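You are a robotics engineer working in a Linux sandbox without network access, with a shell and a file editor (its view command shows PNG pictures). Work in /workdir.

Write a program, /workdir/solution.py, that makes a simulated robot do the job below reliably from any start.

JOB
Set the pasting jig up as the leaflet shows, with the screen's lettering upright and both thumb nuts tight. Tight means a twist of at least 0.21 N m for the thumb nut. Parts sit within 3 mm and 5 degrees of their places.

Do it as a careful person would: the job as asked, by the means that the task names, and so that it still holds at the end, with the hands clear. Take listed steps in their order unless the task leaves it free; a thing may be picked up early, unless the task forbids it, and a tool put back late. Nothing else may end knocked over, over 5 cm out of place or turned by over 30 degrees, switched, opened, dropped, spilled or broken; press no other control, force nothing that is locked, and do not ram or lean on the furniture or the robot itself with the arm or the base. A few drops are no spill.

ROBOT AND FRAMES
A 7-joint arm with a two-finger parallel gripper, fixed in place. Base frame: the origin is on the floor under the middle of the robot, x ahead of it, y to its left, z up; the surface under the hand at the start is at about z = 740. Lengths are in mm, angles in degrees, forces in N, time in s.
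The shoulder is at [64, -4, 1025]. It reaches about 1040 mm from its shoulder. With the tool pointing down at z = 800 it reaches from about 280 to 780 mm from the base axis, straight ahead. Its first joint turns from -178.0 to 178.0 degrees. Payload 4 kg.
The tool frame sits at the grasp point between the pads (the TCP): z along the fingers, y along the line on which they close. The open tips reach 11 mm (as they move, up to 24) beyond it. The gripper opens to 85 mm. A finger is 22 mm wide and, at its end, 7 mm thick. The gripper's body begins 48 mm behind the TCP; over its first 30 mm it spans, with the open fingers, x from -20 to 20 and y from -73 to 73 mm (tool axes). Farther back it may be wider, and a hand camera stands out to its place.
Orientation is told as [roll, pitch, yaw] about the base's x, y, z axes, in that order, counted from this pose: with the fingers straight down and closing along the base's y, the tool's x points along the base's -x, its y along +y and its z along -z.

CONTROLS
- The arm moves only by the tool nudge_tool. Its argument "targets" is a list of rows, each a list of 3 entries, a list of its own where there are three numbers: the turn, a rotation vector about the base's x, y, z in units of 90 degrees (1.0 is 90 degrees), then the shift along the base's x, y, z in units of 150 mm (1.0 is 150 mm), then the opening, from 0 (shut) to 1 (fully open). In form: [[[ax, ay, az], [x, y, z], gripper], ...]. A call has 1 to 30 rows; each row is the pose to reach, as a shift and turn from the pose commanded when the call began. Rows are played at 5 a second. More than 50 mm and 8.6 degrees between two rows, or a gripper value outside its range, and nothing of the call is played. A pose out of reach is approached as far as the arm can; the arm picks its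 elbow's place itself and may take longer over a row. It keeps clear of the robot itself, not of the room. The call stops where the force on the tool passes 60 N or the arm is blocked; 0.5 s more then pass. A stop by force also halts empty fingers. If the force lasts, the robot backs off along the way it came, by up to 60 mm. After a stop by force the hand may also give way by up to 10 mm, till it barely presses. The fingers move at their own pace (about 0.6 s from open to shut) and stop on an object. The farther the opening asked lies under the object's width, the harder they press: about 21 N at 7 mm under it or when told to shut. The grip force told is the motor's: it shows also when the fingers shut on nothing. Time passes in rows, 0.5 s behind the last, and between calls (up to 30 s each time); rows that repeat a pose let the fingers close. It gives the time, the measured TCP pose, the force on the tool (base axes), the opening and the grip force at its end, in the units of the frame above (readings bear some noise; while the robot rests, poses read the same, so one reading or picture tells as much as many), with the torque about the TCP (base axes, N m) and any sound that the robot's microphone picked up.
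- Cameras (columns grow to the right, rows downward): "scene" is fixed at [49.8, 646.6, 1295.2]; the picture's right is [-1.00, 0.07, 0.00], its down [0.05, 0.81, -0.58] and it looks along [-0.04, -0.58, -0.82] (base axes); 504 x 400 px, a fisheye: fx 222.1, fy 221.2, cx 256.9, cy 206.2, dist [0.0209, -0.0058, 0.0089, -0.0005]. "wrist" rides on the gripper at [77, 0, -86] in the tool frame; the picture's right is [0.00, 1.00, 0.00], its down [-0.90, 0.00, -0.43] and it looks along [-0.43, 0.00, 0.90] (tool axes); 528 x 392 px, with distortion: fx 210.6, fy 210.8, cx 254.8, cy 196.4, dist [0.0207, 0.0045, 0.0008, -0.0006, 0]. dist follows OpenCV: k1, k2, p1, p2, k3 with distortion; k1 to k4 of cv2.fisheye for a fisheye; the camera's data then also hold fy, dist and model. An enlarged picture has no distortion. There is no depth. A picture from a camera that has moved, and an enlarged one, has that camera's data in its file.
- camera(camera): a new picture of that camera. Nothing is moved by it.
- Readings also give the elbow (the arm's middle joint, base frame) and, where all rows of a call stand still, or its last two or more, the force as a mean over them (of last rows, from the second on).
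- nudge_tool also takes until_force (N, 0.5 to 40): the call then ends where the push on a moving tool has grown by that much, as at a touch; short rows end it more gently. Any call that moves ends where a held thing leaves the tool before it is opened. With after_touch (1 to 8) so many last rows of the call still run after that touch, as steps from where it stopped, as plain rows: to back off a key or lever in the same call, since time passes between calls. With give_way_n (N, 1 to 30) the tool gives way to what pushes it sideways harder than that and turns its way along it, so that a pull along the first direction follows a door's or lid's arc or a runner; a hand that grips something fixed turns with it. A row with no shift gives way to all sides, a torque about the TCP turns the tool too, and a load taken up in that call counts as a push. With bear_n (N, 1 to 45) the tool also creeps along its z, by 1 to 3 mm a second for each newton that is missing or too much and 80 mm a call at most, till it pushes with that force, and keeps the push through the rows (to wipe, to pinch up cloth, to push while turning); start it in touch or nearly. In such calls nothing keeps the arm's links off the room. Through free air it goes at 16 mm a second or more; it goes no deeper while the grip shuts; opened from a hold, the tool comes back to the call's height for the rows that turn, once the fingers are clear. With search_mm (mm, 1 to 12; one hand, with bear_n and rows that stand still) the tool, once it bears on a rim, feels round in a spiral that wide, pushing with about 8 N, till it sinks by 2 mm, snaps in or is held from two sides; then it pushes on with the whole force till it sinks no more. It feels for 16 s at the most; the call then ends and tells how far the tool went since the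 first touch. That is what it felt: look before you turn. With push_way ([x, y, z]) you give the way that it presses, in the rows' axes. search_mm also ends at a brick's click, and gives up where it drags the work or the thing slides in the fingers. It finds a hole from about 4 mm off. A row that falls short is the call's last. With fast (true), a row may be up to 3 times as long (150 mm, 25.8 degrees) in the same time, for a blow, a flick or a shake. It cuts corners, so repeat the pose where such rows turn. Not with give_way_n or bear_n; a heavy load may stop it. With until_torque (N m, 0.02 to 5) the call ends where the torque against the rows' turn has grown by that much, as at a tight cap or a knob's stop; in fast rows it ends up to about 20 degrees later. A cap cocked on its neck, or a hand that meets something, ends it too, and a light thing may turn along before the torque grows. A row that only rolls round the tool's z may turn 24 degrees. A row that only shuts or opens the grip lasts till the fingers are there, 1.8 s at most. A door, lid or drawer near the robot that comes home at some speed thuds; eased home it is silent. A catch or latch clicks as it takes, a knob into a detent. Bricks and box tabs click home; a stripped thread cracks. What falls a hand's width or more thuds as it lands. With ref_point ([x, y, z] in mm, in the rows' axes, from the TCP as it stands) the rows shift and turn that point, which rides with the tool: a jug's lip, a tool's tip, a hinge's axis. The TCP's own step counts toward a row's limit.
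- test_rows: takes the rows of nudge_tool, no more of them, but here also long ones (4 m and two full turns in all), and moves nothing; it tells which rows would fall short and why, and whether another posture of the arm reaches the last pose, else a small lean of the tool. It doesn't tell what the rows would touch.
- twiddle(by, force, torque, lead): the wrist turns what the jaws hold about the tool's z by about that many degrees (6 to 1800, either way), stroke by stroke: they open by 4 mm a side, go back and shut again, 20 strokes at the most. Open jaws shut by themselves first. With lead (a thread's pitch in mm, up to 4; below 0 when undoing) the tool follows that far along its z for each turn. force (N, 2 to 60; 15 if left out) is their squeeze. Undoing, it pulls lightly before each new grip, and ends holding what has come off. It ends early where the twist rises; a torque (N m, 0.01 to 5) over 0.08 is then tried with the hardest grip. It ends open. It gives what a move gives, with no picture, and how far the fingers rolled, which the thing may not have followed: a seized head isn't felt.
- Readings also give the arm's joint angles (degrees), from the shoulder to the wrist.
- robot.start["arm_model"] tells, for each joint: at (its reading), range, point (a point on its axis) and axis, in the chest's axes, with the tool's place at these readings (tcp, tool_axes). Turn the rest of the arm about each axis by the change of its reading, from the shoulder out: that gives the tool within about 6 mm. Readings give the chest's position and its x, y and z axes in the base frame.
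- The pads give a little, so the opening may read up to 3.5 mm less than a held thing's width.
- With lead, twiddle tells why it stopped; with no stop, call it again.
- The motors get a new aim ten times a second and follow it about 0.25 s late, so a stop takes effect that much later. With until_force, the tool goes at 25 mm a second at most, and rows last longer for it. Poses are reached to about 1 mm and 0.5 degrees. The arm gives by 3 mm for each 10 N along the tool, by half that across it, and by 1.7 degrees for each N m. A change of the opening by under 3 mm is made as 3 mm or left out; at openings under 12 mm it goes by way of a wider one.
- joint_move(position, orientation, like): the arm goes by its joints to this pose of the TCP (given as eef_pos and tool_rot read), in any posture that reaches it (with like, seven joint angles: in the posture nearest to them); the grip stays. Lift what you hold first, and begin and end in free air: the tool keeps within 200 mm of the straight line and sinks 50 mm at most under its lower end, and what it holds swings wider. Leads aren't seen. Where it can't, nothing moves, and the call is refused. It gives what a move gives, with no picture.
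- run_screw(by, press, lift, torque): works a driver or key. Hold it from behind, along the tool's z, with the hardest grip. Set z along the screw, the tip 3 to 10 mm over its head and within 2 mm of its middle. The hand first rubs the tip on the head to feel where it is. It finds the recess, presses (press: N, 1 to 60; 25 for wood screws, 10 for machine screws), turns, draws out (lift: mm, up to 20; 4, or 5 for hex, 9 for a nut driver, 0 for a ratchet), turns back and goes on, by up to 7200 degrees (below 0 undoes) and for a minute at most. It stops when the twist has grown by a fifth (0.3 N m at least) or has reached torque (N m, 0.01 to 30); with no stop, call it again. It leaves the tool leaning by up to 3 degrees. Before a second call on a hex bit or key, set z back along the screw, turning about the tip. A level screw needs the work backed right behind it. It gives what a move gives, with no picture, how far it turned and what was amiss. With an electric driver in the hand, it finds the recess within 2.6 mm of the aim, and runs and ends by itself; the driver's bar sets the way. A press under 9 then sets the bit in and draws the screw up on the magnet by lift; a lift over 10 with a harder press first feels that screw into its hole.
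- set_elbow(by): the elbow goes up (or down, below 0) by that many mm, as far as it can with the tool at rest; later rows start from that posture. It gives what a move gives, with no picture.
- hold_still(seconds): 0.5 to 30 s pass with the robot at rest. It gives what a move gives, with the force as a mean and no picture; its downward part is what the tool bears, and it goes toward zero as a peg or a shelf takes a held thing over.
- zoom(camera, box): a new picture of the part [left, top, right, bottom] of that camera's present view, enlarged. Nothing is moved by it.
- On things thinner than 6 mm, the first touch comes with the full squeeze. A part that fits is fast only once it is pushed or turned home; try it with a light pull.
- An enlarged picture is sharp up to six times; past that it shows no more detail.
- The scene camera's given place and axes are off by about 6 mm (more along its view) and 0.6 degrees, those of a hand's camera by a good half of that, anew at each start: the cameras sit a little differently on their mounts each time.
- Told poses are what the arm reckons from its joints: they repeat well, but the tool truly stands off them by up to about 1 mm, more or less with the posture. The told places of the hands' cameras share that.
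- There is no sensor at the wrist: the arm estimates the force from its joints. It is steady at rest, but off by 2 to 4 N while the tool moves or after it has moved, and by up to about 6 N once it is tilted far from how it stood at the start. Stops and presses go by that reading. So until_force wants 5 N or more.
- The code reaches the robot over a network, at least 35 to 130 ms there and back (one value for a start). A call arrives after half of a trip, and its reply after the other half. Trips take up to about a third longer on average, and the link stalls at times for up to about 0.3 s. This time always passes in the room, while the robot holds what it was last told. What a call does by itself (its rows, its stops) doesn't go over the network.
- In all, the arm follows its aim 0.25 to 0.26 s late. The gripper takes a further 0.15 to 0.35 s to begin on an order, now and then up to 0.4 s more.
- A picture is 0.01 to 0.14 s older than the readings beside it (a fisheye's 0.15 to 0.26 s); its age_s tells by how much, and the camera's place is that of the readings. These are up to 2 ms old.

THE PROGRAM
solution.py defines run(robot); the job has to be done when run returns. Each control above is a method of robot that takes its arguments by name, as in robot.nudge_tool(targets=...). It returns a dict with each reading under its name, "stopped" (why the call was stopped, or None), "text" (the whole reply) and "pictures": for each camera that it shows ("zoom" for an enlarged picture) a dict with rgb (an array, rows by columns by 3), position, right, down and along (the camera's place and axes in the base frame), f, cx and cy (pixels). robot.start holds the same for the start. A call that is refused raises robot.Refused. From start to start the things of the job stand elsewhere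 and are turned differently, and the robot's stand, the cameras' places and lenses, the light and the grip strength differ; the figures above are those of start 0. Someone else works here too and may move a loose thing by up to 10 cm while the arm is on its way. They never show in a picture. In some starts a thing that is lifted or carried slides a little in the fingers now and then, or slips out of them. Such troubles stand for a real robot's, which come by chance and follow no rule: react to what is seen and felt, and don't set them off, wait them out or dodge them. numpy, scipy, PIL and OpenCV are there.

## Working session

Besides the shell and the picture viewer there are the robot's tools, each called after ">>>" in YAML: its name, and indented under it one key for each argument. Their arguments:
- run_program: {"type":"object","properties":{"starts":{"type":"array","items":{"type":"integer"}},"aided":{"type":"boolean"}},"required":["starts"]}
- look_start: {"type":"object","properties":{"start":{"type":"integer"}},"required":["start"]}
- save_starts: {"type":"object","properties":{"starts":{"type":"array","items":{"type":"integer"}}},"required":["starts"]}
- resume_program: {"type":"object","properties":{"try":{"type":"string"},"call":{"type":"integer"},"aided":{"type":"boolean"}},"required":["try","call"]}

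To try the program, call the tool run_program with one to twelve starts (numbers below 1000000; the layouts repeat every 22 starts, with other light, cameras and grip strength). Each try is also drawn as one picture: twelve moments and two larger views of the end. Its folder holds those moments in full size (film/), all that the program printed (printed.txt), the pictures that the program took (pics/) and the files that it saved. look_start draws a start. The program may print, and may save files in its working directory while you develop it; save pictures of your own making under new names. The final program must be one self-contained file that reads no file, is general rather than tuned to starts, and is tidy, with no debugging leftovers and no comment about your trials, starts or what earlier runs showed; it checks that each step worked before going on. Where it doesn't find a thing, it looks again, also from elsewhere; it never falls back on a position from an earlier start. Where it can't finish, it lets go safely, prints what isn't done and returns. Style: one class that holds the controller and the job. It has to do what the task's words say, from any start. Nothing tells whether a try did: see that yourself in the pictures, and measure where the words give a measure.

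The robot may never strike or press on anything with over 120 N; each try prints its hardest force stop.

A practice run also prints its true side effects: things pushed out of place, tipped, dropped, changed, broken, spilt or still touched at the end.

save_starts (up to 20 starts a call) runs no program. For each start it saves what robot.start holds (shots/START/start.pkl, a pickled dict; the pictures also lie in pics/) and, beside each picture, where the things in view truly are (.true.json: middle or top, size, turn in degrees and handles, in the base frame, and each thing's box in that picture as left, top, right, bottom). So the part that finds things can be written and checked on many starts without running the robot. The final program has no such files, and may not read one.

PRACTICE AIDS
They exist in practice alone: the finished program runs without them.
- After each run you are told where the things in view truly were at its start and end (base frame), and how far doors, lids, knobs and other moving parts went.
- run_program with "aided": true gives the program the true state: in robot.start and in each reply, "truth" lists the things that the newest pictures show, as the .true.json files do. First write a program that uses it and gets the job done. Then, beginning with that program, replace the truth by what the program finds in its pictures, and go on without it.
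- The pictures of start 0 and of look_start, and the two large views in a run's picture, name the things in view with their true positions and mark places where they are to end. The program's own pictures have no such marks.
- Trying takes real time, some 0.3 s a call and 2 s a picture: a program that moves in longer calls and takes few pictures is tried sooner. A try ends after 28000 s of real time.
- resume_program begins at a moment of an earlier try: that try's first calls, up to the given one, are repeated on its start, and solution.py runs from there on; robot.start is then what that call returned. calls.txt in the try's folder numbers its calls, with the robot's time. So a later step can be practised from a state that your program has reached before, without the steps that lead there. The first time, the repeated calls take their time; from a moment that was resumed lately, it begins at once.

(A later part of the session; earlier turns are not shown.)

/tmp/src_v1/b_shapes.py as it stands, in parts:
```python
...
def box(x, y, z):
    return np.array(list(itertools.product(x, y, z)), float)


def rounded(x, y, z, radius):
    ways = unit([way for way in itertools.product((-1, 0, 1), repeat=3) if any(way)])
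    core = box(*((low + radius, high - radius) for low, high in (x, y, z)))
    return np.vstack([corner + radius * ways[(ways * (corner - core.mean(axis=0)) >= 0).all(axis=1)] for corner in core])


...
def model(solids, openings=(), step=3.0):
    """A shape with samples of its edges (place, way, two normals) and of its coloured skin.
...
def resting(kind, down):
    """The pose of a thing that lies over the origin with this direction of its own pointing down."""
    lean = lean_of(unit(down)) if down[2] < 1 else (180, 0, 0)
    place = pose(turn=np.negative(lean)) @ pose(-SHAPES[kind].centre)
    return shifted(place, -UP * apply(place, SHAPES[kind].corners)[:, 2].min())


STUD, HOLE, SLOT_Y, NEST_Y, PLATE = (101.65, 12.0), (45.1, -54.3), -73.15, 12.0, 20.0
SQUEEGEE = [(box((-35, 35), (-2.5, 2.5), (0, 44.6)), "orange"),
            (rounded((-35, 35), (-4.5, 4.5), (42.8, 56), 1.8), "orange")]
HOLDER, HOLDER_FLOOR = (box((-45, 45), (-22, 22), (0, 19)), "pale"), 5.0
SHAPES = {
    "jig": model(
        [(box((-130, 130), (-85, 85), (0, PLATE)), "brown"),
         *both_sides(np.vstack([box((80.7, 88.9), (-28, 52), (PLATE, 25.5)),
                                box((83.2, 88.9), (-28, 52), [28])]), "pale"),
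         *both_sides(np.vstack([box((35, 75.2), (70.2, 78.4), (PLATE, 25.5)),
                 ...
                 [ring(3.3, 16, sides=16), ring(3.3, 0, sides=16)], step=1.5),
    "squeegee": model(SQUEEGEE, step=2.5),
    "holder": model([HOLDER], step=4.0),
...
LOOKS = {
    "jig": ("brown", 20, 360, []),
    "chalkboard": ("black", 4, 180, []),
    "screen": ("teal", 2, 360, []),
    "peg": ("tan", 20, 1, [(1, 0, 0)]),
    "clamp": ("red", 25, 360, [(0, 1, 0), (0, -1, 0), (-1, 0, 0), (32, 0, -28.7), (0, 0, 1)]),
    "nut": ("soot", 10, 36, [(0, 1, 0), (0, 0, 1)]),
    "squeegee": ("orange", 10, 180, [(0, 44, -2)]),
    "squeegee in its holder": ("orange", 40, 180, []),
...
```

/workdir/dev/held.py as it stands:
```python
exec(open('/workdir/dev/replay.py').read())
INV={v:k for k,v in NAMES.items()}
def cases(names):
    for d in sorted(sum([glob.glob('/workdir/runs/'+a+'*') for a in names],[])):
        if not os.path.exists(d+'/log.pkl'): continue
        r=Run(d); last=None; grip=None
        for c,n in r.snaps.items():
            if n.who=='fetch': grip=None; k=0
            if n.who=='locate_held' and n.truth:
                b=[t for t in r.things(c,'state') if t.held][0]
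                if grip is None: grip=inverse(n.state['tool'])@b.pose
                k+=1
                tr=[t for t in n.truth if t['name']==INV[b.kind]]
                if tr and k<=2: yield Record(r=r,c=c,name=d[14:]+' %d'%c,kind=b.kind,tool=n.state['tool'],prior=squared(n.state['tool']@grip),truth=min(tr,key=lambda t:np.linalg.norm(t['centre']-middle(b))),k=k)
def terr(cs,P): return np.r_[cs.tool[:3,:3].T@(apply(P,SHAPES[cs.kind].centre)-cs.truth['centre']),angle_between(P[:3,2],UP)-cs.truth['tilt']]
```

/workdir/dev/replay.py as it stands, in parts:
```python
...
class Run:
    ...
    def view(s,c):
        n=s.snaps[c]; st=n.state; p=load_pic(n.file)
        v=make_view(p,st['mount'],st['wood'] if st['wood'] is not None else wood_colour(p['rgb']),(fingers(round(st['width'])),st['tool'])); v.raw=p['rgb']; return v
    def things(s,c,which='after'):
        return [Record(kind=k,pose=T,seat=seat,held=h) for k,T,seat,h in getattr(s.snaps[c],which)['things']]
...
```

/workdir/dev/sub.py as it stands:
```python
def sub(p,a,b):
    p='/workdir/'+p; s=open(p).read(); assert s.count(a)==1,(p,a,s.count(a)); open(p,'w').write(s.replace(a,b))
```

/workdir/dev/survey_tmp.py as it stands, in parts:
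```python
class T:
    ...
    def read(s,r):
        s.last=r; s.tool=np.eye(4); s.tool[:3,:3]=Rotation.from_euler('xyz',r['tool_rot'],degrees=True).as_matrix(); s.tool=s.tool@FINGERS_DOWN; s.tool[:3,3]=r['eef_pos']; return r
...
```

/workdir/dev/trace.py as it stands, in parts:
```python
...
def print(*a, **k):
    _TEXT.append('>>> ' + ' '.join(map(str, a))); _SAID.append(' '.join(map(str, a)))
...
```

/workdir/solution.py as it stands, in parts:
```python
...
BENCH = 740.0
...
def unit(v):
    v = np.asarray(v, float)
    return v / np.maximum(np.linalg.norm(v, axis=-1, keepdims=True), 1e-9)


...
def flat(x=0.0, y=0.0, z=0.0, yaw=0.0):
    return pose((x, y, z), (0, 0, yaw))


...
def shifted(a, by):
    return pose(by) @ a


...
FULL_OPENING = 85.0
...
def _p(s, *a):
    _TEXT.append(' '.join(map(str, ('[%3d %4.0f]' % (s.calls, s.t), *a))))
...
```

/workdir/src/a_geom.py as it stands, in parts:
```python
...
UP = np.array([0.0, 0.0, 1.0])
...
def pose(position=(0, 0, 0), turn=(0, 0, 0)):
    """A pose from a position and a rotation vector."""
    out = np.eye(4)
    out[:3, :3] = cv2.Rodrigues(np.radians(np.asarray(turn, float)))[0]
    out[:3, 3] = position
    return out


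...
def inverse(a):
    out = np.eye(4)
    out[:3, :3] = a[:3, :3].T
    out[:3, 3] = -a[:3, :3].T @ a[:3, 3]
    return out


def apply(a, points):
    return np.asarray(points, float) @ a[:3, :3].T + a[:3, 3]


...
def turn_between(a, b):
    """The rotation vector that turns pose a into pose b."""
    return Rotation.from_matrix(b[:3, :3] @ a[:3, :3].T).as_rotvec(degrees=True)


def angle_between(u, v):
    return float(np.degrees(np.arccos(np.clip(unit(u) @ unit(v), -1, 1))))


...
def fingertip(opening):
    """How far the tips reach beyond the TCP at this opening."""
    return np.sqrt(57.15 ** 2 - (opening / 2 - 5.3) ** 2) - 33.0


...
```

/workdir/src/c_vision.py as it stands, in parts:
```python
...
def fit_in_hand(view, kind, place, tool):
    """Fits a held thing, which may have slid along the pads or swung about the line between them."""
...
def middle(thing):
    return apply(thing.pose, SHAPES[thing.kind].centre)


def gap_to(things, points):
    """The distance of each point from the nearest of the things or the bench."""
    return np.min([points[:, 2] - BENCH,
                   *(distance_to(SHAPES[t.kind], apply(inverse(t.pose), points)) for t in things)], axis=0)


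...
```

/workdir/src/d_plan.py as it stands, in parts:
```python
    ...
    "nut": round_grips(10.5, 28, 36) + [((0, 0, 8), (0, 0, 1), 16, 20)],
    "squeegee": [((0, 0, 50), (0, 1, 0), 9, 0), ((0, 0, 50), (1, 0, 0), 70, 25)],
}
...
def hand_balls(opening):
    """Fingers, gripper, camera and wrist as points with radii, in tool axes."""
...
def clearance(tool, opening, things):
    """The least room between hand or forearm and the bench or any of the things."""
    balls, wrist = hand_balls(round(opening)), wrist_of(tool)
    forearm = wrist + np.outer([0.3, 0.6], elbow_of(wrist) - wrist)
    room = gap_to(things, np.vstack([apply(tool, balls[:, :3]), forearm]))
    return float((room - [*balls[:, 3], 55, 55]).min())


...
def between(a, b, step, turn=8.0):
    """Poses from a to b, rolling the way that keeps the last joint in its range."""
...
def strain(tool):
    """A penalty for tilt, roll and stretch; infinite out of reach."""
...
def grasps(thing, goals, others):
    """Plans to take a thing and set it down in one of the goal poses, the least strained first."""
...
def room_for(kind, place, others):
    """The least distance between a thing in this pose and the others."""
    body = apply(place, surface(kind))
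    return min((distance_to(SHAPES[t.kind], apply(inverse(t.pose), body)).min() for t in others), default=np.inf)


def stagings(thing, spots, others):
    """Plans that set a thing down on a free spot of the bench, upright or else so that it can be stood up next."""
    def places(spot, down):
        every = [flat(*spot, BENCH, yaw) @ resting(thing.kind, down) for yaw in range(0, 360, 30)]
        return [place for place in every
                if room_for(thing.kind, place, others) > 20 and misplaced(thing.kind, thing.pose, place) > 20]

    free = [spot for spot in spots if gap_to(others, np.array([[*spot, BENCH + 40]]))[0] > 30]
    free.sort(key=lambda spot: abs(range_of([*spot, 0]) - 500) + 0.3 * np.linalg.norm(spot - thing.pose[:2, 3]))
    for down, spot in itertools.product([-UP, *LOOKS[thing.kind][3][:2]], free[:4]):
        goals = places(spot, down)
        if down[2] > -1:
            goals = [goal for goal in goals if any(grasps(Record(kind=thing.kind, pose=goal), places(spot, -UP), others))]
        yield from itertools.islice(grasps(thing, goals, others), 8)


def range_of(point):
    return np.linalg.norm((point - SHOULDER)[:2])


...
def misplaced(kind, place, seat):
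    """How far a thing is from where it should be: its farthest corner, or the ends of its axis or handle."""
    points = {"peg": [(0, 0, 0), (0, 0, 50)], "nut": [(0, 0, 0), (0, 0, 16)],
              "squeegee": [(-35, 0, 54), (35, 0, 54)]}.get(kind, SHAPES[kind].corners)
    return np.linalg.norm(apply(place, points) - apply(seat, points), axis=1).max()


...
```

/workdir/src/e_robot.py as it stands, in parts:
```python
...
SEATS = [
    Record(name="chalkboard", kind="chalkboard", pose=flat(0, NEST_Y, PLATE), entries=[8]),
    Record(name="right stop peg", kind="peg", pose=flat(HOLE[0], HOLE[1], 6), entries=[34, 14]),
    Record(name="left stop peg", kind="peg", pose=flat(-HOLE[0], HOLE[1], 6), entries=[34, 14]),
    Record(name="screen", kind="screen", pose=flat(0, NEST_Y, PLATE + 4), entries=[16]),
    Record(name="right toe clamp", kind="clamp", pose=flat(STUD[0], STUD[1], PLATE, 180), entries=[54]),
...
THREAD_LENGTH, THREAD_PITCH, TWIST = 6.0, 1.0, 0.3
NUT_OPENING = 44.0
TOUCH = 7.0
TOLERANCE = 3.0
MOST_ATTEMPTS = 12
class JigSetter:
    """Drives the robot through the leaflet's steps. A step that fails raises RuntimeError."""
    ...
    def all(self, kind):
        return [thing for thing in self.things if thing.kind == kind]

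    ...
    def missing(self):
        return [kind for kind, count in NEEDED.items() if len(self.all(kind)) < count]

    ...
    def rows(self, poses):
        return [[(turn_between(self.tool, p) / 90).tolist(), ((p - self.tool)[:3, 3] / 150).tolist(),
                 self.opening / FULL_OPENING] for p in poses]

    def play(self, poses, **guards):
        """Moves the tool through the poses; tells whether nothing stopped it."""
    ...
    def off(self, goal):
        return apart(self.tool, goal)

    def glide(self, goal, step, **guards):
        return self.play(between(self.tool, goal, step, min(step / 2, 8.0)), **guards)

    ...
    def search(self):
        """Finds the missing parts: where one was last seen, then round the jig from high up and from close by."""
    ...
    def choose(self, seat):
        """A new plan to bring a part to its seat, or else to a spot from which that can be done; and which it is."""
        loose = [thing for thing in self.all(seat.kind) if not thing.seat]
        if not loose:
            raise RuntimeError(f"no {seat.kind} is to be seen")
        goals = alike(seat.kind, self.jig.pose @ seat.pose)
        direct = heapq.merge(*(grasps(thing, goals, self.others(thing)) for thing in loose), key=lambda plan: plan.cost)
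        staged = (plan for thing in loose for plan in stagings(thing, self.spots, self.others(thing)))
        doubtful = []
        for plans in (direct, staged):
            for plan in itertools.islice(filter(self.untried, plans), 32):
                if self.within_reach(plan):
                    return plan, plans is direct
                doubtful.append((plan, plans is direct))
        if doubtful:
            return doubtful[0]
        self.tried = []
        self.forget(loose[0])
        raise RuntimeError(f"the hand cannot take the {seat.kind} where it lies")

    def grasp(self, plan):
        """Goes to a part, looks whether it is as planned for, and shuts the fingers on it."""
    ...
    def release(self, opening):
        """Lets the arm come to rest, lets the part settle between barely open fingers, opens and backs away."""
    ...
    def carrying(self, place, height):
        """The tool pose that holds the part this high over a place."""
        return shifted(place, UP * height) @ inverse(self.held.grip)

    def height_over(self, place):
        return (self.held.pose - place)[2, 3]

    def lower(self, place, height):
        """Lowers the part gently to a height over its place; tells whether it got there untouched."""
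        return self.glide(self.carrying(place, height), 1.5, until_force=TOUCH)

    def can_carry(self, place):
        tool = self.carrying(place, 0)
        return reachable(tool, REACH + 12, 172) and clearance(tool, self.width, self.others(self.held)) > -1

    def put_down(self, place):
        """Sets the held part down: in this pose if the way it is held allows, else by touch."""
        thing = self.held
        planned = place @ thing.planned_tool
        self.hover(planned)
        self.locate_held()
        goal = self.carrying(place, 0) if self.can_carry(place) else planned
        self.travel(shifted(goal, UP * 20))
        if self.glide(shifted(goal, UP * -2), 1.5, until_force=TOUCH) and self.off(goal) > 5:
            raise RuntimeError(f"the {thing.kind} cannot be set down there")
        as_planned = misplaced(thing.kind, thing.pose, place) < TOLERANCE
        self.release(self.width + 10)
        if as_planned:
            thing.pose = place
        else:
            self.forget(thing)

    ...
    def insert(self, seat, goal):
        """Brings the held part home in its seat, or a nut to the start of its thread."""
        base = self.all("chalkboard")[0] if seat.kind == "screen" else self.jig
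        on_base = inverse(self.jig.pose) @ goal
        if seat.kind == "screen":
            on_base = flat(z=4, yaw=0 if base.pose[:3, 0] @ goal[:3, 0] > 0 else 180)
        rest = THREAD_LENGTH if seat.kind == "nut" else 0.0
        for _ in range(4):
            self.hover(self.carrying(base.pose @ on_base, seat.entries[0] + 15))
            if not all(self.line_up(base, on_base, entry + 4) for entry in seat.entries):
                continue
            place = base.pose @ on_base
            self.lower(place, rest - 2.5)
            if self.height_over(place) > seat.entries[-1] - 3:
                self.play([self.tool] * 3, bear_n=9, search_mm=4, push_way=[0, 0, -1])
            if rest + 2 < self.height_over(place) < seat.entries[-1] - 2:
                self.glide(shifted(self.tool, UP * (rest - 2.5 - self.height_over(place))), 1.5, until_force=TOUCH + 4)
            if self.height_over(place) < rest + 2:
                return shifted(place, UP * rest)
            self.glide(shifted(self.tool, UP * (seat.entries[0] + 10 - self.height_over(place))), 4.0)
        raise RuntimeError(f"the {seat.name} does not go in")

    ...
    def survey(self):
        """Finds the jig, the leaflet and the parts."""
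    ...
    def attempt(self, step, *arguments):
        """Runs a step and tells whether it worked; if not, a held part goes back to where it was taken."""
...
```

View /workdir/view/t.png

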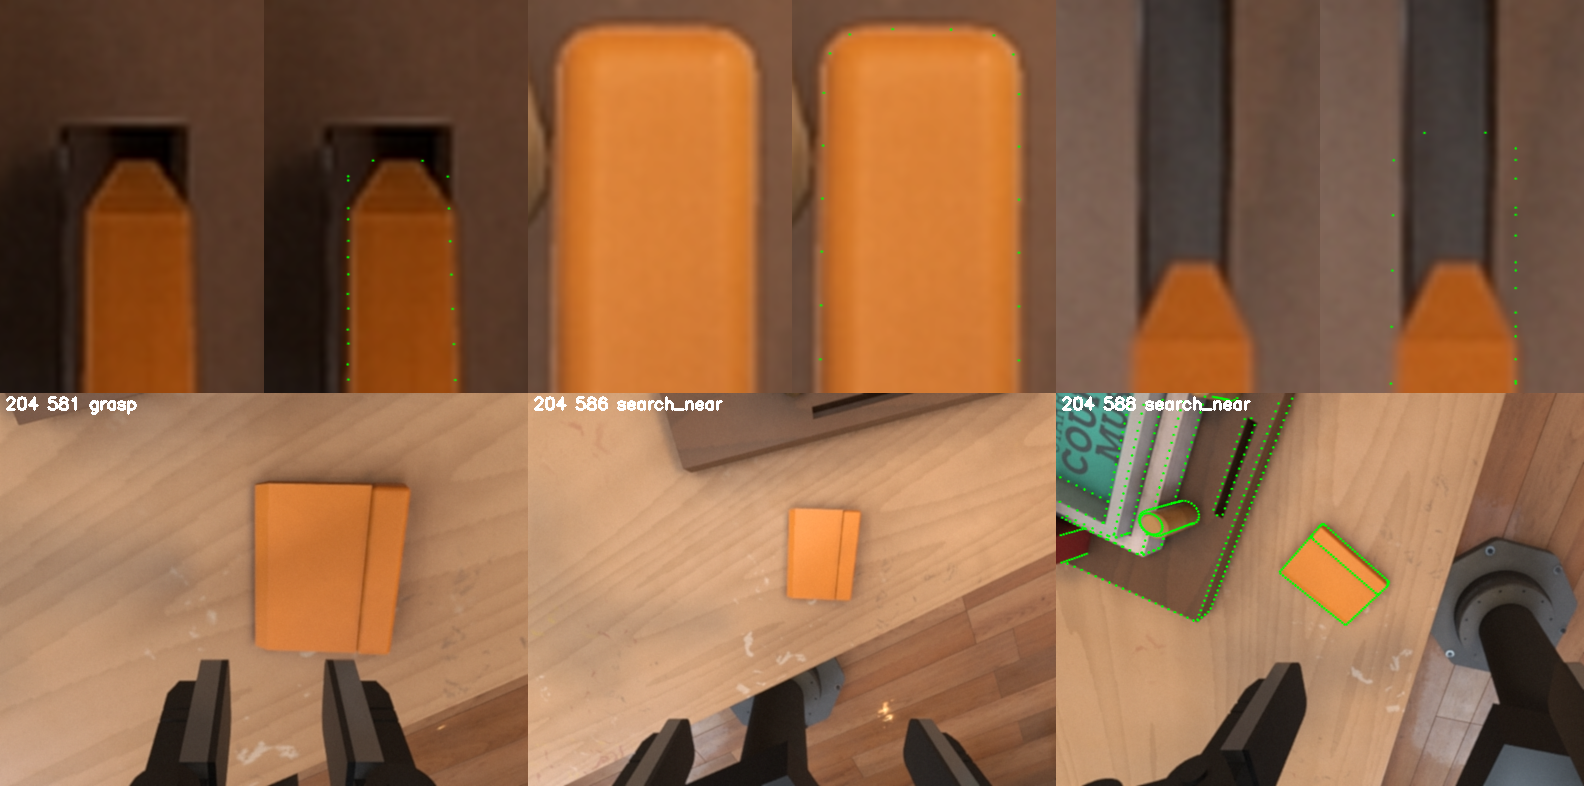

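```bash
cd /workdir && cat > /tmp/v.py <<'EOF'
exec(open('/workdir/dev/replay.py').read())
for d in ('025_start204','025_start207'):
    r=Run(d)
    for e in r.log:
        if e[0]=='after' and e[1]=='lower' and any(h and k=='squeegee' for k,T,s,h in e[2]['things']):
            st=e[2]; th=[Record(kind=k,pose=T,seat=s) for k,T,s,h in st['things'] if not h]; J=[t.pose for t in th if t.kind=='jig'][0]
            S=[T for k,T,s,h in st['things'] if h][0]
            tool=st['tool']; b=hand_balls(round(st['width']))
            tip,half=fingertip(st['width']),st['width']/2
            dense=np.array([(x,s*(half+o*(7+k/5)),tip-k) for x in np.linspace(-11,11,23) for o in np.linspace(0,1,8) for k in range(0,41) for s in (1,-1)])
            print(d[-3:],st['calls'],[(t.kind,round(clearance(tool,st['width'],[t]),1),round(gap_to([t],apply(tool,dense)).min(),1)) for t in th if t.kind in('peg','screen','jig')], 'tcp',apply(inverse(J),tool[:3,3]),'z',(inverse(J)@tool)[:3,2],'sq',apply(inverse(J),S[:3,3]))
EOF
python3 /tmp/v.py
```

```text
204 424 [('jig', 22.6, np.float64(22.5)), ('screen', 26.8, np.float64(26.7)), ('peg', 5.0, np.float64(4.3)), ('peg', 2.0, np.float64(1.8))] tcp [ -2.19 -79.71  61.25] z [ 0.02  0.85 -0.52] sq [  0.02 -72.93  10.95]
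204 436 [('jig', 22.8, np.float64(22.8)), ('screen', 26.8, np.float64(26.8)), ('peg', 5.9, np.float64(5.2)), ('peg', 2.2, np.float64(1.9))] tcp [ -2.77 -80.16  61.52] z [ 0.02  0.85 -0.52] sq [ -0.09 -73.38  11.16]
204 447 [('jig', 22.7, np.float64(22.7)), ('screen', 26.6, np.float64(26.6)), ('peg', 5.3, np.float64(4.4)), ('peg', 2.0, np.float64(1.6))] tcp [ -3.09 -79.47  61.33] z [ 0.01  0.85 -0.52] sq [ -0.53 -73.    11.48]
204 458 [('jig', 22.8, np.float64(22.8)), ('screen', 26.7, np.float64(26.7)), ('peg', 5.0, np.float64(4.3)), ('peg', 2.2, np.float64(1.9))] tcp [ -2.2  -79.82  61.18] z [ 0.02  0.86 -0.52] sq [  0.02 -73.1   11.15]
204 502 [('jig', 22.3, np.float64(22.3)), ('screen', 28.4, np.float64(28.4)), ('peg', 4.3, np.float64(3.8)), ('peg', 3.7, np.float64(3.0))] tcp [ -1.43 -80.81  58.56] z [-0.    0.94 -0.33] sq [  0.08 -72.76   8.51]
204 513 [('jig', 22.3, np.float64(22.3)), ('screen', 27.9, np.float64(27.9)), ('peg', 4.1, np.float64(3.8)), ('peg', 3.7, np.float64(3.0))] tcp [ -1.9  -80.62  58.87] z [-0.01  0.94 -0.33] sq [  0.24 -72.38   9.  ]
204 524 [('jig', 22.1, np.float64(22.0)), ('screen', 28.8, np.float64(28.7)), ('peg', 4.8, np.float64(4.2)), ('peg', 3.7, np.float64(3.0))] tcp [ -1.89 -81.09  58.56] z [ 0.    0.94 -0.34] sq [ -0.02 -73.05   8.73]
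204 535 [('jig', 22.1, np.float64(22.1)), ('screen', 28.4, np.float64(28.4)), ('peg', 5.0, np.float64(4.5)), ('peg', 3.4, np.float64(2.7))] tcp [ -2.98 -80.74  58.73] z [ 0.    0.94 -0.34] sq [ -0.84 -72.82   8.89]
207 355 [('jig', 22.3, np.float64(22.3)), ('screen', 22.9, np.float64(21.4)), ('peg', 4.4, np.float64(4.2)), ('peg', 5.5, np.float64(5.3))] tcp [  1.04 -76.39  62.53] z [-0.02 -0.51 -0.86] sq [ -0.11 -73.49  10.  ]
207 366 [('jig', 22.1, np.float64(22.1)), ('screen', 22.5, np.float64(21.1)), ('peg', 4.3, np.float64(3.9)), ('peg', 5.4, np.float64(5.1))] tcp [  1.08 -76.06  62.56] z [-0.02 -0.52 -0.85] sq [ -0.1  -73.45   9.89]
207 394 [('jig', 22.4, np.float64(22.4)), ('screen', 22.8, np.float64(20.7)), ('peg', 3.8, np.float64(3.8)), ('peg', 5.2, np.float64(5.0))] tcp [  0.51 -75.88  62.6 ] z [-0.02 -0.52 -0.85] sq [ -0.23 -73.65  10.34]
207 405 [('jig', 22.2, np.float64(22.2)), ('screen', 22.7, np.float64(21.2)), ('peg', 4.3, np.float64(4.1)), ('peg', 5.5, np.float64(5.3))] tcp [  0.4  -76.38  62.49] z [-0.02 -0.52 -0.86] sq [ -0.55 -73.52   9.99]
207 462 [('jig', 22.3, np.float64(22.2)), ('screen', 26.2, np.float64(26.3)), ('peg', 8.1, np.float64(8.0)), ('peg', 6.9, np.float64(6.9))] tcp [ -0.11 -80.25  61.15] z [-0.01 -0.35 -0.94] sq [ -0.07 -74.07   6.35]
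```

```bash
cd /workdir && cat dev/t17.py; cat > dev/t22.py <<'EOF'
exec(open('/workdir/dev/replay.py').read())
import itertools
def build(tip=0.9,taper=4.5,half=35,hb=42.8,rad=1.8,hx=35,hy=4.5):
    S=[(np.vstack([box((-half,half),(-2.5,2.5),(taper,44.6)),box((-half,half),(-tip,tip),[0])]),'orange'),(rounded((-hx,hx),(-hy,hy),(hb,56),rad),'orange')]
    SHAPES['squeegee']=model(S,step=float(os.environ.get('STEP',2.5)))
if len(sys.argv)>1: build(**eval('dict(%s)'%sys.argv[1]))
E=[]
for d in sorted(glob.glob('/workdir/runs/02[35]_*')):
    r=Run(d); prev=None
    for c,n in r.snaps.items():
        if n.who=='grasp': first=True
        h=[t for t in r.things(c,'state') if t.held and t.kind=='squeegee']
        if n.who!='locate_held' or not h or not first: continue
        first=False
        t=[t for t in n.truth if 'orange' in t['name']]
        if not t: continue
        v=r.view(c); tool=n.state['tool']; f=fit_in_hand(v,'squeegee',h[0].pose,tool); J=[x.pose for x in r.things(c,'after') if x.kind=='jig'][0]
        e0=(middle(h[0])-t[0]['centre'])@tool[:3,:3]; e1=(middle(f)-t[0]['centre'])@tool[:3,:3]
        E.append((*e0,*e1))
        print(d[-3:],c,'w%.0f tilt %.0f'%(n.state['width'],angle_between(tool[:3,2],-UP)),'prior',e0.round(1),'fit',e1.round(1),'%.2f'%f.edges,'swing',(turn_between(h[0].pose,f.pose)@tool[:3,:3]).round(1),'lean %.1f true %d'%(angle_between(f.pose[:3,2],UP),t[0]['tilt']))
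print(np.sqrt(np.mean(np.square(E),0)),np.median(E,0))
EOF
export OMP_NUM_THREADS=1; (python3 dev/t22.py > /tmp/a.txt 2>&1 &  python3 dev/t22.py tip=0.9 > /tmp/b.txt 2>&1; wait); cat /tmp/a.txt /tmp/b.txt
```

```text
exec(open('/workdir/dev/held.py').read())
rng=np.random.default_rng(int(sys.argv[2]) if len(sys.argv)>2 else 0)
bad=0;n=0;ims=[]
for cs in cases(sys.argv[1].split(',')):
    if cs.k>1: continue
    v=cs.r.view(cs.c); t0=time.time()
    ref=fit_in_hand(v,cs.kind,cs.prior,cs.tool); t1=time.time()-t0
    def d(P,Q): return np.r_[cs.tool[:3,:3].T@(apply(P,SHAPES[cs.kind].centre)-apply(Q,SHAPES[cs.kind].centre)),cs.tool[:3,:3].T@turn_between(Q,P)].round(1)
    out=[]
    for k in range(3):
        s=(.4,1,1.7)[k]
        pert=np.array([rng.uniform(-5,5),rng.uniform(-.7,.7),rng.uniform(-9,0),0,rng.uniform(-12,12),0])*[s,1,s,1,s,1]
        P=cs.tool@pose(pert[:3],pert[3:])@inverse(cs.tool)@ref.pose
        t0=time.time(); f=fit_in_hand(v,cs.kind,P,cs.tool); e=d(f.pose,ref.pose); n+=1
        m=misplaced(cs.kind,f.pose,ref.pose)
        if m>1.3: bad+=1; out.append('\n    BAD %s -> %s e %.2f m %.1f'%(pert[[0,2,4]].round(1),e,f.edges,m))
        else: out.append('%.1f(%.0fs)'%(m,time.time()-t0))
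    print(cs.name,cs.kind,'%.2f'%ref.edges,d(ref.pose,cs.prior),*out,flush=True)
print(bad,n)
203 376 w9 tilt 25 prior [0.1 0.  0.4] fit [-2.2  0.6  1.8] 0.97 swing [ 0.4 -0.7 -0.4] lean 1.1 true 1
204 381 w70 tilt 75 prior [-0.3 -0.8  1.7] fit [2.  0.6 0.8] 0.94 swing [-0.2  2.4  0.4] lean 2.4 true 0
204 442 w9 tilt 0 prior [0.8 0.3 1.2] fit [-1.  -0.4  1.3] 0.97 swing [-0.1 -0.9  0.6] lean 0.5 true 1
204 479 w9 tilt 0 prior [ 0.8  0.2 -0.7] fit [-0.2 -0.7  0.2] 0.96 swing [-0.3 -0.6  0.5] lean 0.6 true 1
206 376 w9 tilt 15 prior [-1.   0.5  0.6] fit [-0.2  1.9  0.7] 0.89 swing [ 0.2 -0.9 -0.4] lean 1.0 true 0
210 339 w9 tilt 65 prior [-1.3 -0.3 -1.4] fit [-0.9  0.5 -0.6] 0.99 swing [-0.1  0.4  0.1] lean 0.7 true 0
199 335 w9 tilt 15 prior [ 0.7 -0.3  0.9] fit [-2.  -1.5  1.9] 0.99 swing [ 1.1 -6.4  0.3] lean 6.7 true 1
199 377 w9 tilt 0 prior [ 0.4 -0.1 -0.6] fit [-1.  -0.8  1. ] 0.99 swing [-0.4 -1.   0.8] lean 1.0 true 1
200 342 w9 tilt 0 prior [ 0.5  0.1 -0.6] fit [-2.   0.7  0.7] 0.94 swing [-0.1 -1.1 -0.1] lean 1.1 true 0
200 378 w9 tilt 0 prior [ 0.   0.5 -0.9] fit [-1.5  1.3  0.7] 0.95 swing [-0.1 -1.3 -0.1] lean 1.4 true 0
202 371 w9 tilt 25 prior [-0.9 -0.3 -0. ] fit [-3.5 -0.7  2.6] 0.96 swing [ 0.5 -0.6 -0. ] lean 1.1 true 1
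202 413 w9 tilt 20 prior [-1.8 -0.2  6.2] fit [-2.5 -0.4 -0.6] 0.89 swing [ -0.4 -15.8  -0.1] lean 15.7 true 13
204 412 w70 tilt 60 prior [ 0.2 -0.5  1.4] fit [ 3.   1.3 -1. ] 0.88 swing [1.2 1.4 0.9] lean 2.2 true 1
204 488 w70 tilt 75 prior [-1.1 -0.9 -0. ] fit [1.8 0.5 0.1] 0.91 swing [-0.1  4.5  1. ] lean 4.5 true 2
204 569 w70 tilt 55 prior [-1.  -0.4  0.9] fit [-1.5  0.4  0.8] 0.80 swing [ 0.  -0.9  0.5] lean 1.2 true 1
205 371 w9 tilt 25 prior [0.6 0.3 0.6] fit [-0.3 -0.3  0.5] 0.96 swing [-0.1 -0.8  0. ] lean 0.8 true 0
207 347 w70 tilt 30 prior [ 1.5 -0.   1.2] fit [ 3.2  0.5 -1.7] 0.93 swing [ 1.  -1.2  0.9] lean 2.1 true 1
207 454 w70 tilt 30 prior [0.1 0.4 0.2] fit [-1.8  0.4 -0. ] 0.97 swing [ -0.6 -10.1  -0.3] lean 10.1 true 8
208 348 w9 tilt 5 prior [ 1.   0.1 -0.3] fit [0.5 1.5 0.8] 0.99 swing [ 0.8 -0.8 -0. ] lean 1.5 true 1
209 353 w9 tilt 15 prior [ 0.7 -0.   0.7] fit [1.3 0.2 0.2] 0.97 swing [ 0.7 -0.5  0.1] lean 0.9 true 1
212 383 w9 tilt 30 prior [-0.7 -0.6 -2.1] fit [-3.2  0.2  2.6] 0.94 swing [ 0.1 -3.6 -0.1] lean 3.4 true 2
212 428 w9 tilt 0 prior [-2.  -0.2 -0.4] fit [-2.8  0.3  1. ] 0.97 swing [ 0.2 -0.5 -0.2] lean 0.8 true 0
213 350 w9 tilt 35 prior [ 0.4 -0.2 -2.8] fit [-2.  -0.4 -0.9] 0.94 swing [-0.1 -0.1  0. ] lean 0.5 true 3
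213 393 w9 tilt 0 prior [-0.6 -0.3 -0.8] fit [-1.9 -0.7  0.9] 0.95 swing [ 0.5 -1.5  0.5] lean 1.9 true 1
215 419 w9 tilt 25 prior [-0.2 -0.1 -0.4] fit [-1.3  1.1  1.3] 0.98 swing [-0.4 -0.6  0.4] lean 1.0 true 1
[0.9  0.38 1.62 1.97 0.85 1.19] [ 0.07 -0.08 -0.03 -1.34  0.35  0.73]
203 376 w9 tilt 25 prior [0.1 0.  0.4] fit [-1.9  0.6  1.5] 0.98 swing [ 0.3 -0.5 -0.4] lean 0.9 true 1
204 381 w70 tilt 75 prior [-0.3 -0.8  1.7] fit [0.7 0.4 1.3] 0.98 swing [-0.6  0.1  0.1] lean 0.2 true 0
204 442 w9 tilt 0 prior [0.8 0.3 1.2] fit [-0.8 -0.4  1.1] 0.98 swing [-0.2 -0.5  0.5] lean 0.2 true 1
204 479 w9 tilt 0 prior [ 0.8  0.2 -0.7] fit [-0.1 -0.7  0.1] 0.95 swing [-0.3 -0.4  0.5] lean 0.5 true 1
206 376 w9 tilt 15 prior [-1.   0.5  0.6] fit [-0.2  1.9  0.7] 0.95 swing [ 0.3 -0.9 -0.4] lean 1.0 true 0
210 339 w9 tilt 65 prior [-1.3 -0.3 -1.4] fit [-0.9  0.5 -0.7] 0.99 swing [-0.1  0.3  0.1] lean 0.6 true 0
199 335 w9 tilt 15 prior [ 0.7 -0.3  0.9] fit [-2.  -0.8  1.8] 0.99 swing [-0.3 -6.4 -0.2] lean 6.6 true 1
199 377 w9 tilt 0 prior [ 0.4 -0.1 -0.6] fit [-0.7 -0.9  0.8] 1.00 swing [-0.4 -0.7  0.9] lean 0.8 true 1
200 342 w9 tilt 0 prior [ 0.5  0.1 -0.6] fit [-1.7  0.7  0.4] 0.94 swing [-0.1 -0.8 -0.1] lean 0.8 true 0
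200 378 w9 tilt 0 prior [ 0.   0.5 -0.9] fit [-1.1  1.3  0.2] 0.91 swing [-0.1 -0.7 -0.1] lean 0.8 true 0
202 371 w9 tilt 25 prior [-0.9 -0.3 -0. ] fit [-2.9 -0.7  1.7] 0.98 swing [ 0.5 -0.2  0. ] lean 0.8 true 1
202 413 w9 tilt 20 prior [-1.8 -0.2  6.2] fit [-2.   0.5 12.8] 0.95 swing [-2.8 -1.8 -0.8] lean 3.3 true 13
204 412 w70 tilt 60 prior [ 0.2 -0.5  1.4] fit [0.8 0.8 0.7] 0.92 swing [ 0.2 -0.3  0.1] lean 0.5 true 1
204 488 w70 tilt 75 prior [-1.1 -0.9 -0. ] fit [0.2 0.3 0.8] 0.96 swing [-0.8  2.2  0.3] lean 2.1 true 2
204 569 w70 tilt 55 prior [-1.  -0.4  0.9] fit [-0.8  0.5  0.2] 0.93 swing [ 0.1 -0.9  0.5] lean 1.2 true 1
205 371 w9 tilt 25 prior [0.6 0.3 0.6] fit [-0.3 -0.3  0.5] 0.96 swing [-0.1 -0.8  0. ] lean 0.8 true 0
207 347 w70 tilt 30 prior [ 1.5 -0.   1.2] fit [1.6 0.1 0.5] 0.96 swing [ 0.2 -0.1  0.1] lean 0.6 true 1
207 454 w70 tilt 30 prior [0.1 0.4 0.2] fit [-1.5  0.5  0.1] 0.97 swing [-0.4 -7.9 -0.2] lean 8.0 true 8
208 348 w9 tilt 5 prior [ 1.   0.1 -0.3] fit [0.7 1.5 0.6] 0.99 swing [ 0.8 -0.6 -0. ] lean 1.3 true 1
209 353 w9 tilt 15 prior [ 0.7 -0.   0.7] fit [1.3 0.3 0.2] 0.97 swing [ 0.6 -0.4  0.1] lean 0.8 true 1
212 383 w9 tilt 30 prior [-0.7 -0.6 -2.1] fit [-2.6  0.2  1.7] 0.95 swing [-0.2 -3.3 -0.1] lean 3.0 true 2
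212 428 w9 tilt 0 prior [-2.  -0.2 -0.4] fit [-2.5  0.3  0.8] 0.97 swing [ 0.2 -0.3 -0.3] lean 0.7 true 0
213 350 w9 tilt 35 prior [ 0.4 -0.2 -2.8] fit [-2.  -0.4 -0.9] 0.94 swing [-0.1 -0.1  0. ] lean 0.5 true 3
213 393 w9 tilt 0 prior [-0.6 -0.3 -0.8] fit [-1.6 -0.2  0.6] 0.94 swing [ 0.5 -1.3 -0.3] lean 1.7 true 1
215 419 w9 tilt 25 prior [-0.2 -0.1 -0.4] fit [-0.8  1.2  0.4] 0.98 swing [-0.4 -0.3  0.3] lean 0.7 true 1
[0.9  0.38 1.62 1.48 0.77 2.72] [ 0.07 -0.08 -0.03 -0.83  0.34  0.62]
```

```bash
cd /workdir && export OMP_NUM_THREADS=1; t(){ echo "$1 $2: $(STEP=$2 python3 dev/t22.py $1 | awk '/^202 413/{print $0; next} /^199 335/{print $0;next} /^\[/{print}' | cut -c1-130 | tr '\n' ' ')"; }; (t hy=4.35 2.5; t rad=2.4 2.5; t hx=34.7,half=34.7 2.5; t tip=0.9 1.5) > /tmp/a.txt 2>&1 & (t hy=4.2 2.5; t hy=4.35,rad=2.2 1.5;  t hb=42,rad=2 2.5; t hb=43.5 2.5) > /tmp/b.txt 2>&1; wait; cat /tmp/a.txt /tmp/b.txt
```

```text
hy=4.35 2.5: 199 335 w9 tilt 15 prior [ 0.7 -0.3  0.9] fit [ 0.9 -0.6  0.1] 1.00 swing [-0.5 -0.8 -0.3] lean 1.2 true 1 202 413 w9 tilt 20 prior [-1.8 -0.2  6.2] fit [ 2.  -0.7  3.1] 0.93 swing [-0.4 -1.1  0.5] lean 1.0 true 13 [0.9  0.38 1.62 1.42 0.72 0.99] [ 0.07 -0.08 -0.03 -0.62  0.24  0.41] 
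rad=2.4 2.5: 199 335 w9 tilt 15 prior [ 0.7 -0.3  0.9] fit [-1.7 -0.8  0.8] 1.00 swing [-0.4 -6.8 -0.2] lean 7.0 true 1 202 413 w9 tilt 20 prior [-1.8 -0.2  6.2] fit [-1.3 -0.4 11.6] 0.93 swing [-1.  -1.2  0. ] lean 1.4 true 13 [0.9  0.38 1.62 1.42 0.76 2.48] [ 0.07 -0.08 -0.03 -0.73  0.29  0.18] 
hx=34.7,half=34.7 2.5: 199 335 w9 tilt 15 prior [ 0.7 -0.3  0.9] fit [ 1.1 -0.9  0. ] 0.99 swing [-0.6 -0.6  0. ] lean 1.0 true 1 202 413 w9 tilt 20 prior [-1.8 -0.2  6.2] fit [ 0.7 -0.2  7.2] 0.87 swing [-0.7 -1.1 -0.3] lean 1.2 true 13 [0.9  0.38 1.62 1.3  0.76 1.58] [ 0.07 -0.08 -0.03 -0.35  0.27  0.03] 
tip=0.9 1.5: 199 335 w9 tilt 15 prior [ 0.7 -0.3  0.9] fit [ 0.5 -0.8  0.5] 0.99 swing [-0.6 -0.4  0. ] lean 0.8 true 1 202 413 w9 tilt 20 prior [-1.8 -0.2  6.2] fit [-1.8  0.3 12.5] 0.96 swing [-2.4 -1.6 -0.6] lean 2.7 true 13 [0.9  0.38 1.62 1.42 0.78 2.62] [ 0.07 -0.08 -0.03 -0.78  0.28  0.55] 
hy=4.2 2.5: 199 335 w9 tilt 15 prior [ 0.7 -0.3  0.9] fit [ 1.2 -0.7 -0.6] 0.99 swing [-0.6 -1.  -0.3] lean 1.4 true 1 202 413 w9 tilt 20 prior [-1.8 -0.2  6.2] fit [ 1.1 -0.4  5.6] 0.88 swing [-0.5 -1.1 -0. ] lean 1.0 true 13 [0.9  0.38 1.62 1.56 0.67 2.56] [ 0.07 -0.08 -0.03 -0.39  0.18  0.17] 
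hy=4.35,rad=2.2 1.5: 199 335 w9 tilt 15 prior [ 0.7 -0.3  0.9] fit [ 0.9 -0.6 -0.1] 0.98 swing [-0.6 -0.7 -0.3] lean 1.1 true 1 202 413 w9 tilt 20 prior [-1.8 -0.2  6.2] fit [ 0.9 -0.7  6. ] 0.91 swing [-0.1 -1.1  0.3] lean 1.0 true 13 [0.9  0.38 1.62 1.14 0.72 1.38] [ 0.07 -0.08 -0.03 -0.23  0.25  0.04] 
hb=42,rad=2 2.5: 199 335 w9 tilt 15 prior [ 0.7 -0.3  0.9] fit [ 0.7 -0.9  0.3] 1.00 swing [-0.6 -0.6  0.1] lean 1.0 true 1 202 413 w9 tilt 20 prior [-1.8 -0.2  6.2] fit [-1.9  0.4 12.4] 0.97 swing [-2.7 -1.8 -0.7] lean 3.2 true 13 [0.9  0.38 1.62 1.44 0.77 2.59] [ 0.07 -0.08 -0.03 -0.78  0.26  0.38] 
hb=43.5 2.5: 199 335 w9 tilt 15 prior [ 0.7 -0.3  0.9] fit [ 0.5 -0.9  0.6] 0.98 swing [-0.6 -0.5  0.1] lean 0.9 true 1 202 413 w9 tilt 20 prior [-1.8 -0.2  6.2] fit [-2.   0.4 12.8] 0.97 swing [-2.7 -1.7 -0.8] lean 3.2 true 13 [0.9  0.38 1.62 1.41 0.74 2.74] [ 0.07 -0.08 -0.03 -0.68  0.26  0.58] 
```

```bash
cd /workdir && cat > /tmp/edit2.py <<'EOF'
exec(open('/workdir/dev/sub.py').read())
sub('src/b_shapes.py','''SQUEEGEE = [(box((-35, 35), (-2.5, 2.5), (0, 44.6)), "orange"),
            (rounded((-35, 35), (-4.5, 4.5), (42.8, 56), 1.8), "orange")]''','''SQUEEGEE = [(np.vstack([box((-35, 35), (-0.9, 0.9), [0]), box((-35, 35), (-2.5, 2.5), (4.5, 45))]), "orange"),
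            (rounded((-34.9, 34.9), (-4.35, 4.35), (42.8, 56), 2.1), "orange")]''')
sub('src/b_shapes.py','model(SQUEEGEE, step=2.5)','model(SQUEEGEE, step=1.7)')
sub('src/b_shapes.py','[(0, 44, -2)]','[(0, 44, -1.9)]')
D='src/d_plan.py'
sub(D,'''    "squeegee": [((0, 0, 50), (0, 1, 0), 9, 0), ((0, 0, 50), (1, 0, 0), 70, 25)],''','''    "squeegee": [((0, 0, 50), (0, 1, 0), 9, 0), *(((0, y, 50), (1, 0, 0), 70, 25 + 5 * abs(y)) for y in (0, 3, -3))],''')
sub(D,'"squeegee": [(-35, 0, 54), (35, 0, 54)]','"squeegee": [(-35, 0, 42), (35, 0, 42)]')
s=open('/workdir/'+D).read()
a=s.index('def stagings('); b=s.index('def range_of(')
s=s[:a]+'''def stagings(thing, goals, spots, others):
    """Plans that set a thing down on a free spot of the bench, upright or else so that it can be stood up next."""
    def places(spot, down):
        if thing.kind == "squeegee" and down[2] == -1:
            return []
        every = [flat(*spot, BENCH, yaw) @ resting(thing.kind, down) for yaw in range(0, 360, 30)]
        return [place for place in every
                if room_for(thing.kind, place, others) > 20 and misplaced(thing.kind, thing.pose, place) > 20]

    free = [spot for spot in spots if gap_to(others, np.array([[*spot, BENCH + 40]]))[0] > 30]
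    free.sort(key=lambda spot: abs(range_of([*spot, 0]) - 500) + 0.3 * np.linalg.norm(spot - thing.pose[:2, 3]))
    for down, spot in itertools.product([-UP, *LOOKS[thing.kind][3][:2]], free[:4]):
        upright = places(spot, -UP) or goals
        rests = [place for place in places(spot, down)
                 if down[2] == -1 or any(grasps(Record(kind=thing.kind, pose=place), upright, others))]
        yield from itertools.islice(grasps(thing, rests, others), 8)


def corner_first(slot, end):
    """Poses that take the squeegee into a slot: one corner in, along to the slot's end, then the other corner."""
    corner = np.array([35.0 * end, 0.0, 0.0])
    return [slot @ pose(corner + (end * along, 0, height), (0, end * swing, 0)) @ pose(-corner)
            for along, height, swing in ((-2.5, 18, 8), (-2.5, 10, 8), (1.8, 10, 8), (1.8, 8, 0), (0.5, 5, 0))]


'''+s[b:]
open('/workdir/'+D,'w').write(s)
E='src/e_robot.py'
sub(E,'stagings(thing, self.spots,','stagings(thing, goals, self.spots,')
sub(E,'''        return [[(turn_between(self.tool, p) / 90).tolist(), ((p - self.tool)[:3, 3] / 150).tolist(),
                 self.opening / FULL_OPENING] for p in poses]
''','''        """The poses as rows for the robot, with turns that run on smoothly past a half turn."""
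        rows, last = [], np.zeros(3)
        for p in poses:
            turn = turn_between(self.tool, p)
            last = min(turn, turn - 360 * unit(turn), key=lambda way: np.linalg.norm(way - last))
            rows.append([(last / 90).tolist(), ((p - self.tool)[:3, 3] / 150).tolist(), self.opening / FULL_OPENING])
        return rows
''')
sub(E,'''    def can_carry(self, place):''','''    def slot_in(self, slot):
        """Stands the squeegee in a slot, against one side, since its edge is too narrow to stand on."""
        ways = [[self.carrying(place, 0) for place in corner_first(slot, end)] for end in (1, -1)]
        stops = [self.tool, *min(ways, key=lambda way: strain(way[0])), self.carrying(slot @ AT_SLOT_SIDE, 2)]
        if self.play([p for a, b in zip(stops, stops[1:]) for p in [*between(a, b, 2.0, 2.0), b]], until_force=2 * TOUCH):
            self.lower(slot @ AT_SLOT_SIDE, -2.5)

    def can_carry(self, place):''')
sub(E,'''        if self.glide(shifted(goal, UP * -2), 1.5, until_force=TOUCH) and self.off(goal) > 5:
''','''        if thing.kind == "squeegee" and place[2, 2] > 0.99 and self.can_carry(place):
            self.slot_in(place)
        elif self.glide(shifted(goal, UP * -2), 1.5, until_force=TOUCH) and self.off(goal) > 5:
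''')
sub(E,'''            self.lower(place, rest - 2.5)
            if self.height_over(place) > seat.entries[-1] - 3:
                self.play([self.tool] * 3, bear_n=9, search_mm=4, push_way=[0, 0, -1])
            if rest + 2 < self.height_over(place) < seat.entries[-1] - 2:
                self.glide(shifted(self.tool, UP * (rest - 2.5 - self.height_over(place))), 1.5, until_force=TOUCH + 4)
            if self.height_over(place) < rest + 2:
                return shifted(place, UP * rest)
''','''            if seat.kind == "squeegee":
                self.slot_in(place)
            else:
                self.press_home(place, seat.entries[-1], rest)
            if self.height_over(place) < rest + (6 if seat.kind == "squeegee" else 2):
                return shifted(place, UP * rest)
''')
sub(E,'''    def slot_in(self, slot):''','''    def press_home(self, place, entry, rest):
        """Lowers the part till it rests this high over its place, feeling round if it bears on the entry."""
        self.lower(place, rest - 2.5)
        if self.height_over(place) > entry - 3:
            self.play([self.tool] * 3, bear_n=9, search_mm=4, push_way=[0, 0, -1])
        if rest + 2 < self.height_over(place) < entry - 2:
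            self.glide(shifted(self.tool, UP * (rest - 2.5 - self.height_over(place))), 1.5, until_force=TOUCH + 4)

    def slot_in(self, slot):''')
sub(E,'NUT_OPENING = 44.0\n','NUT_OPENING = 44.0\nAT_SLOT_SIDE = pose((0, 1.0, 0), (-2.5, 0, 0))\n')
EOF
python3 /tmp/edit2.py && cat > dev/exp_sq.py <<'EOF'

def _exp(s):
    global AT_SLOT_SIDE
    s.survey(); seat = SEATS[-1]; rng = np.random.default_rng(int(s.jig.pose[0, 3] * 10))
    variants = [(1.0, 2.5), (0.0, 0.0), (1.5, 2.5), (0.5, 3.0), (1.2, 1.5), (1.8, 3.5)]
    order = [0] + list(rng.permutation(6)) + list(rng.permutation(6)); out = []
    for i, k in enumerate(order):
        AT_SLOT_SIDE = pose((0, variants[k][0], 0), (-variants[k][1], 0, 0))
        def step():
            if 'squeegee' in s.missing(): s.search()
            t = s.all('squeegee')[0]; t.seat = None; s.tried = []
            plan, direct = s.choose(seat)
            s.grasp(plan); s.glide(shifted(s.tool, UP * 20), 4.0)
            c0 = s.calls
            place = s.insert(seat, plan.goal); s.release(plan.opening); t.pose, t.seat = place, seat
            ok = s.attempt(s.inspect, t)
            tr = [e[1] for e in _LOG if e[0] == 'truth'][-1]; q = [x for x in tr if 'orange' in x['name']][0]
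            out.append('%d:%d%s' % (k, q['tilt'], '' if ok else '!'))
            _p(s, 'RESULT', k, q['tilt'], ok, 'w', plan.width)
        if not s.attempt(step): out.append('%d:X' % k)
    del _SAID[:]; _SAID.append(' '.join(out))
JigSetter.run = _exp
EOF
./build.sh && cat dev/exp_sq.py >> solution.py; grep -l "joint 4 at its end" runs/025_*/trace.txt
```

```text
1722 solution.py
runs/025_start204/trace.txt
```

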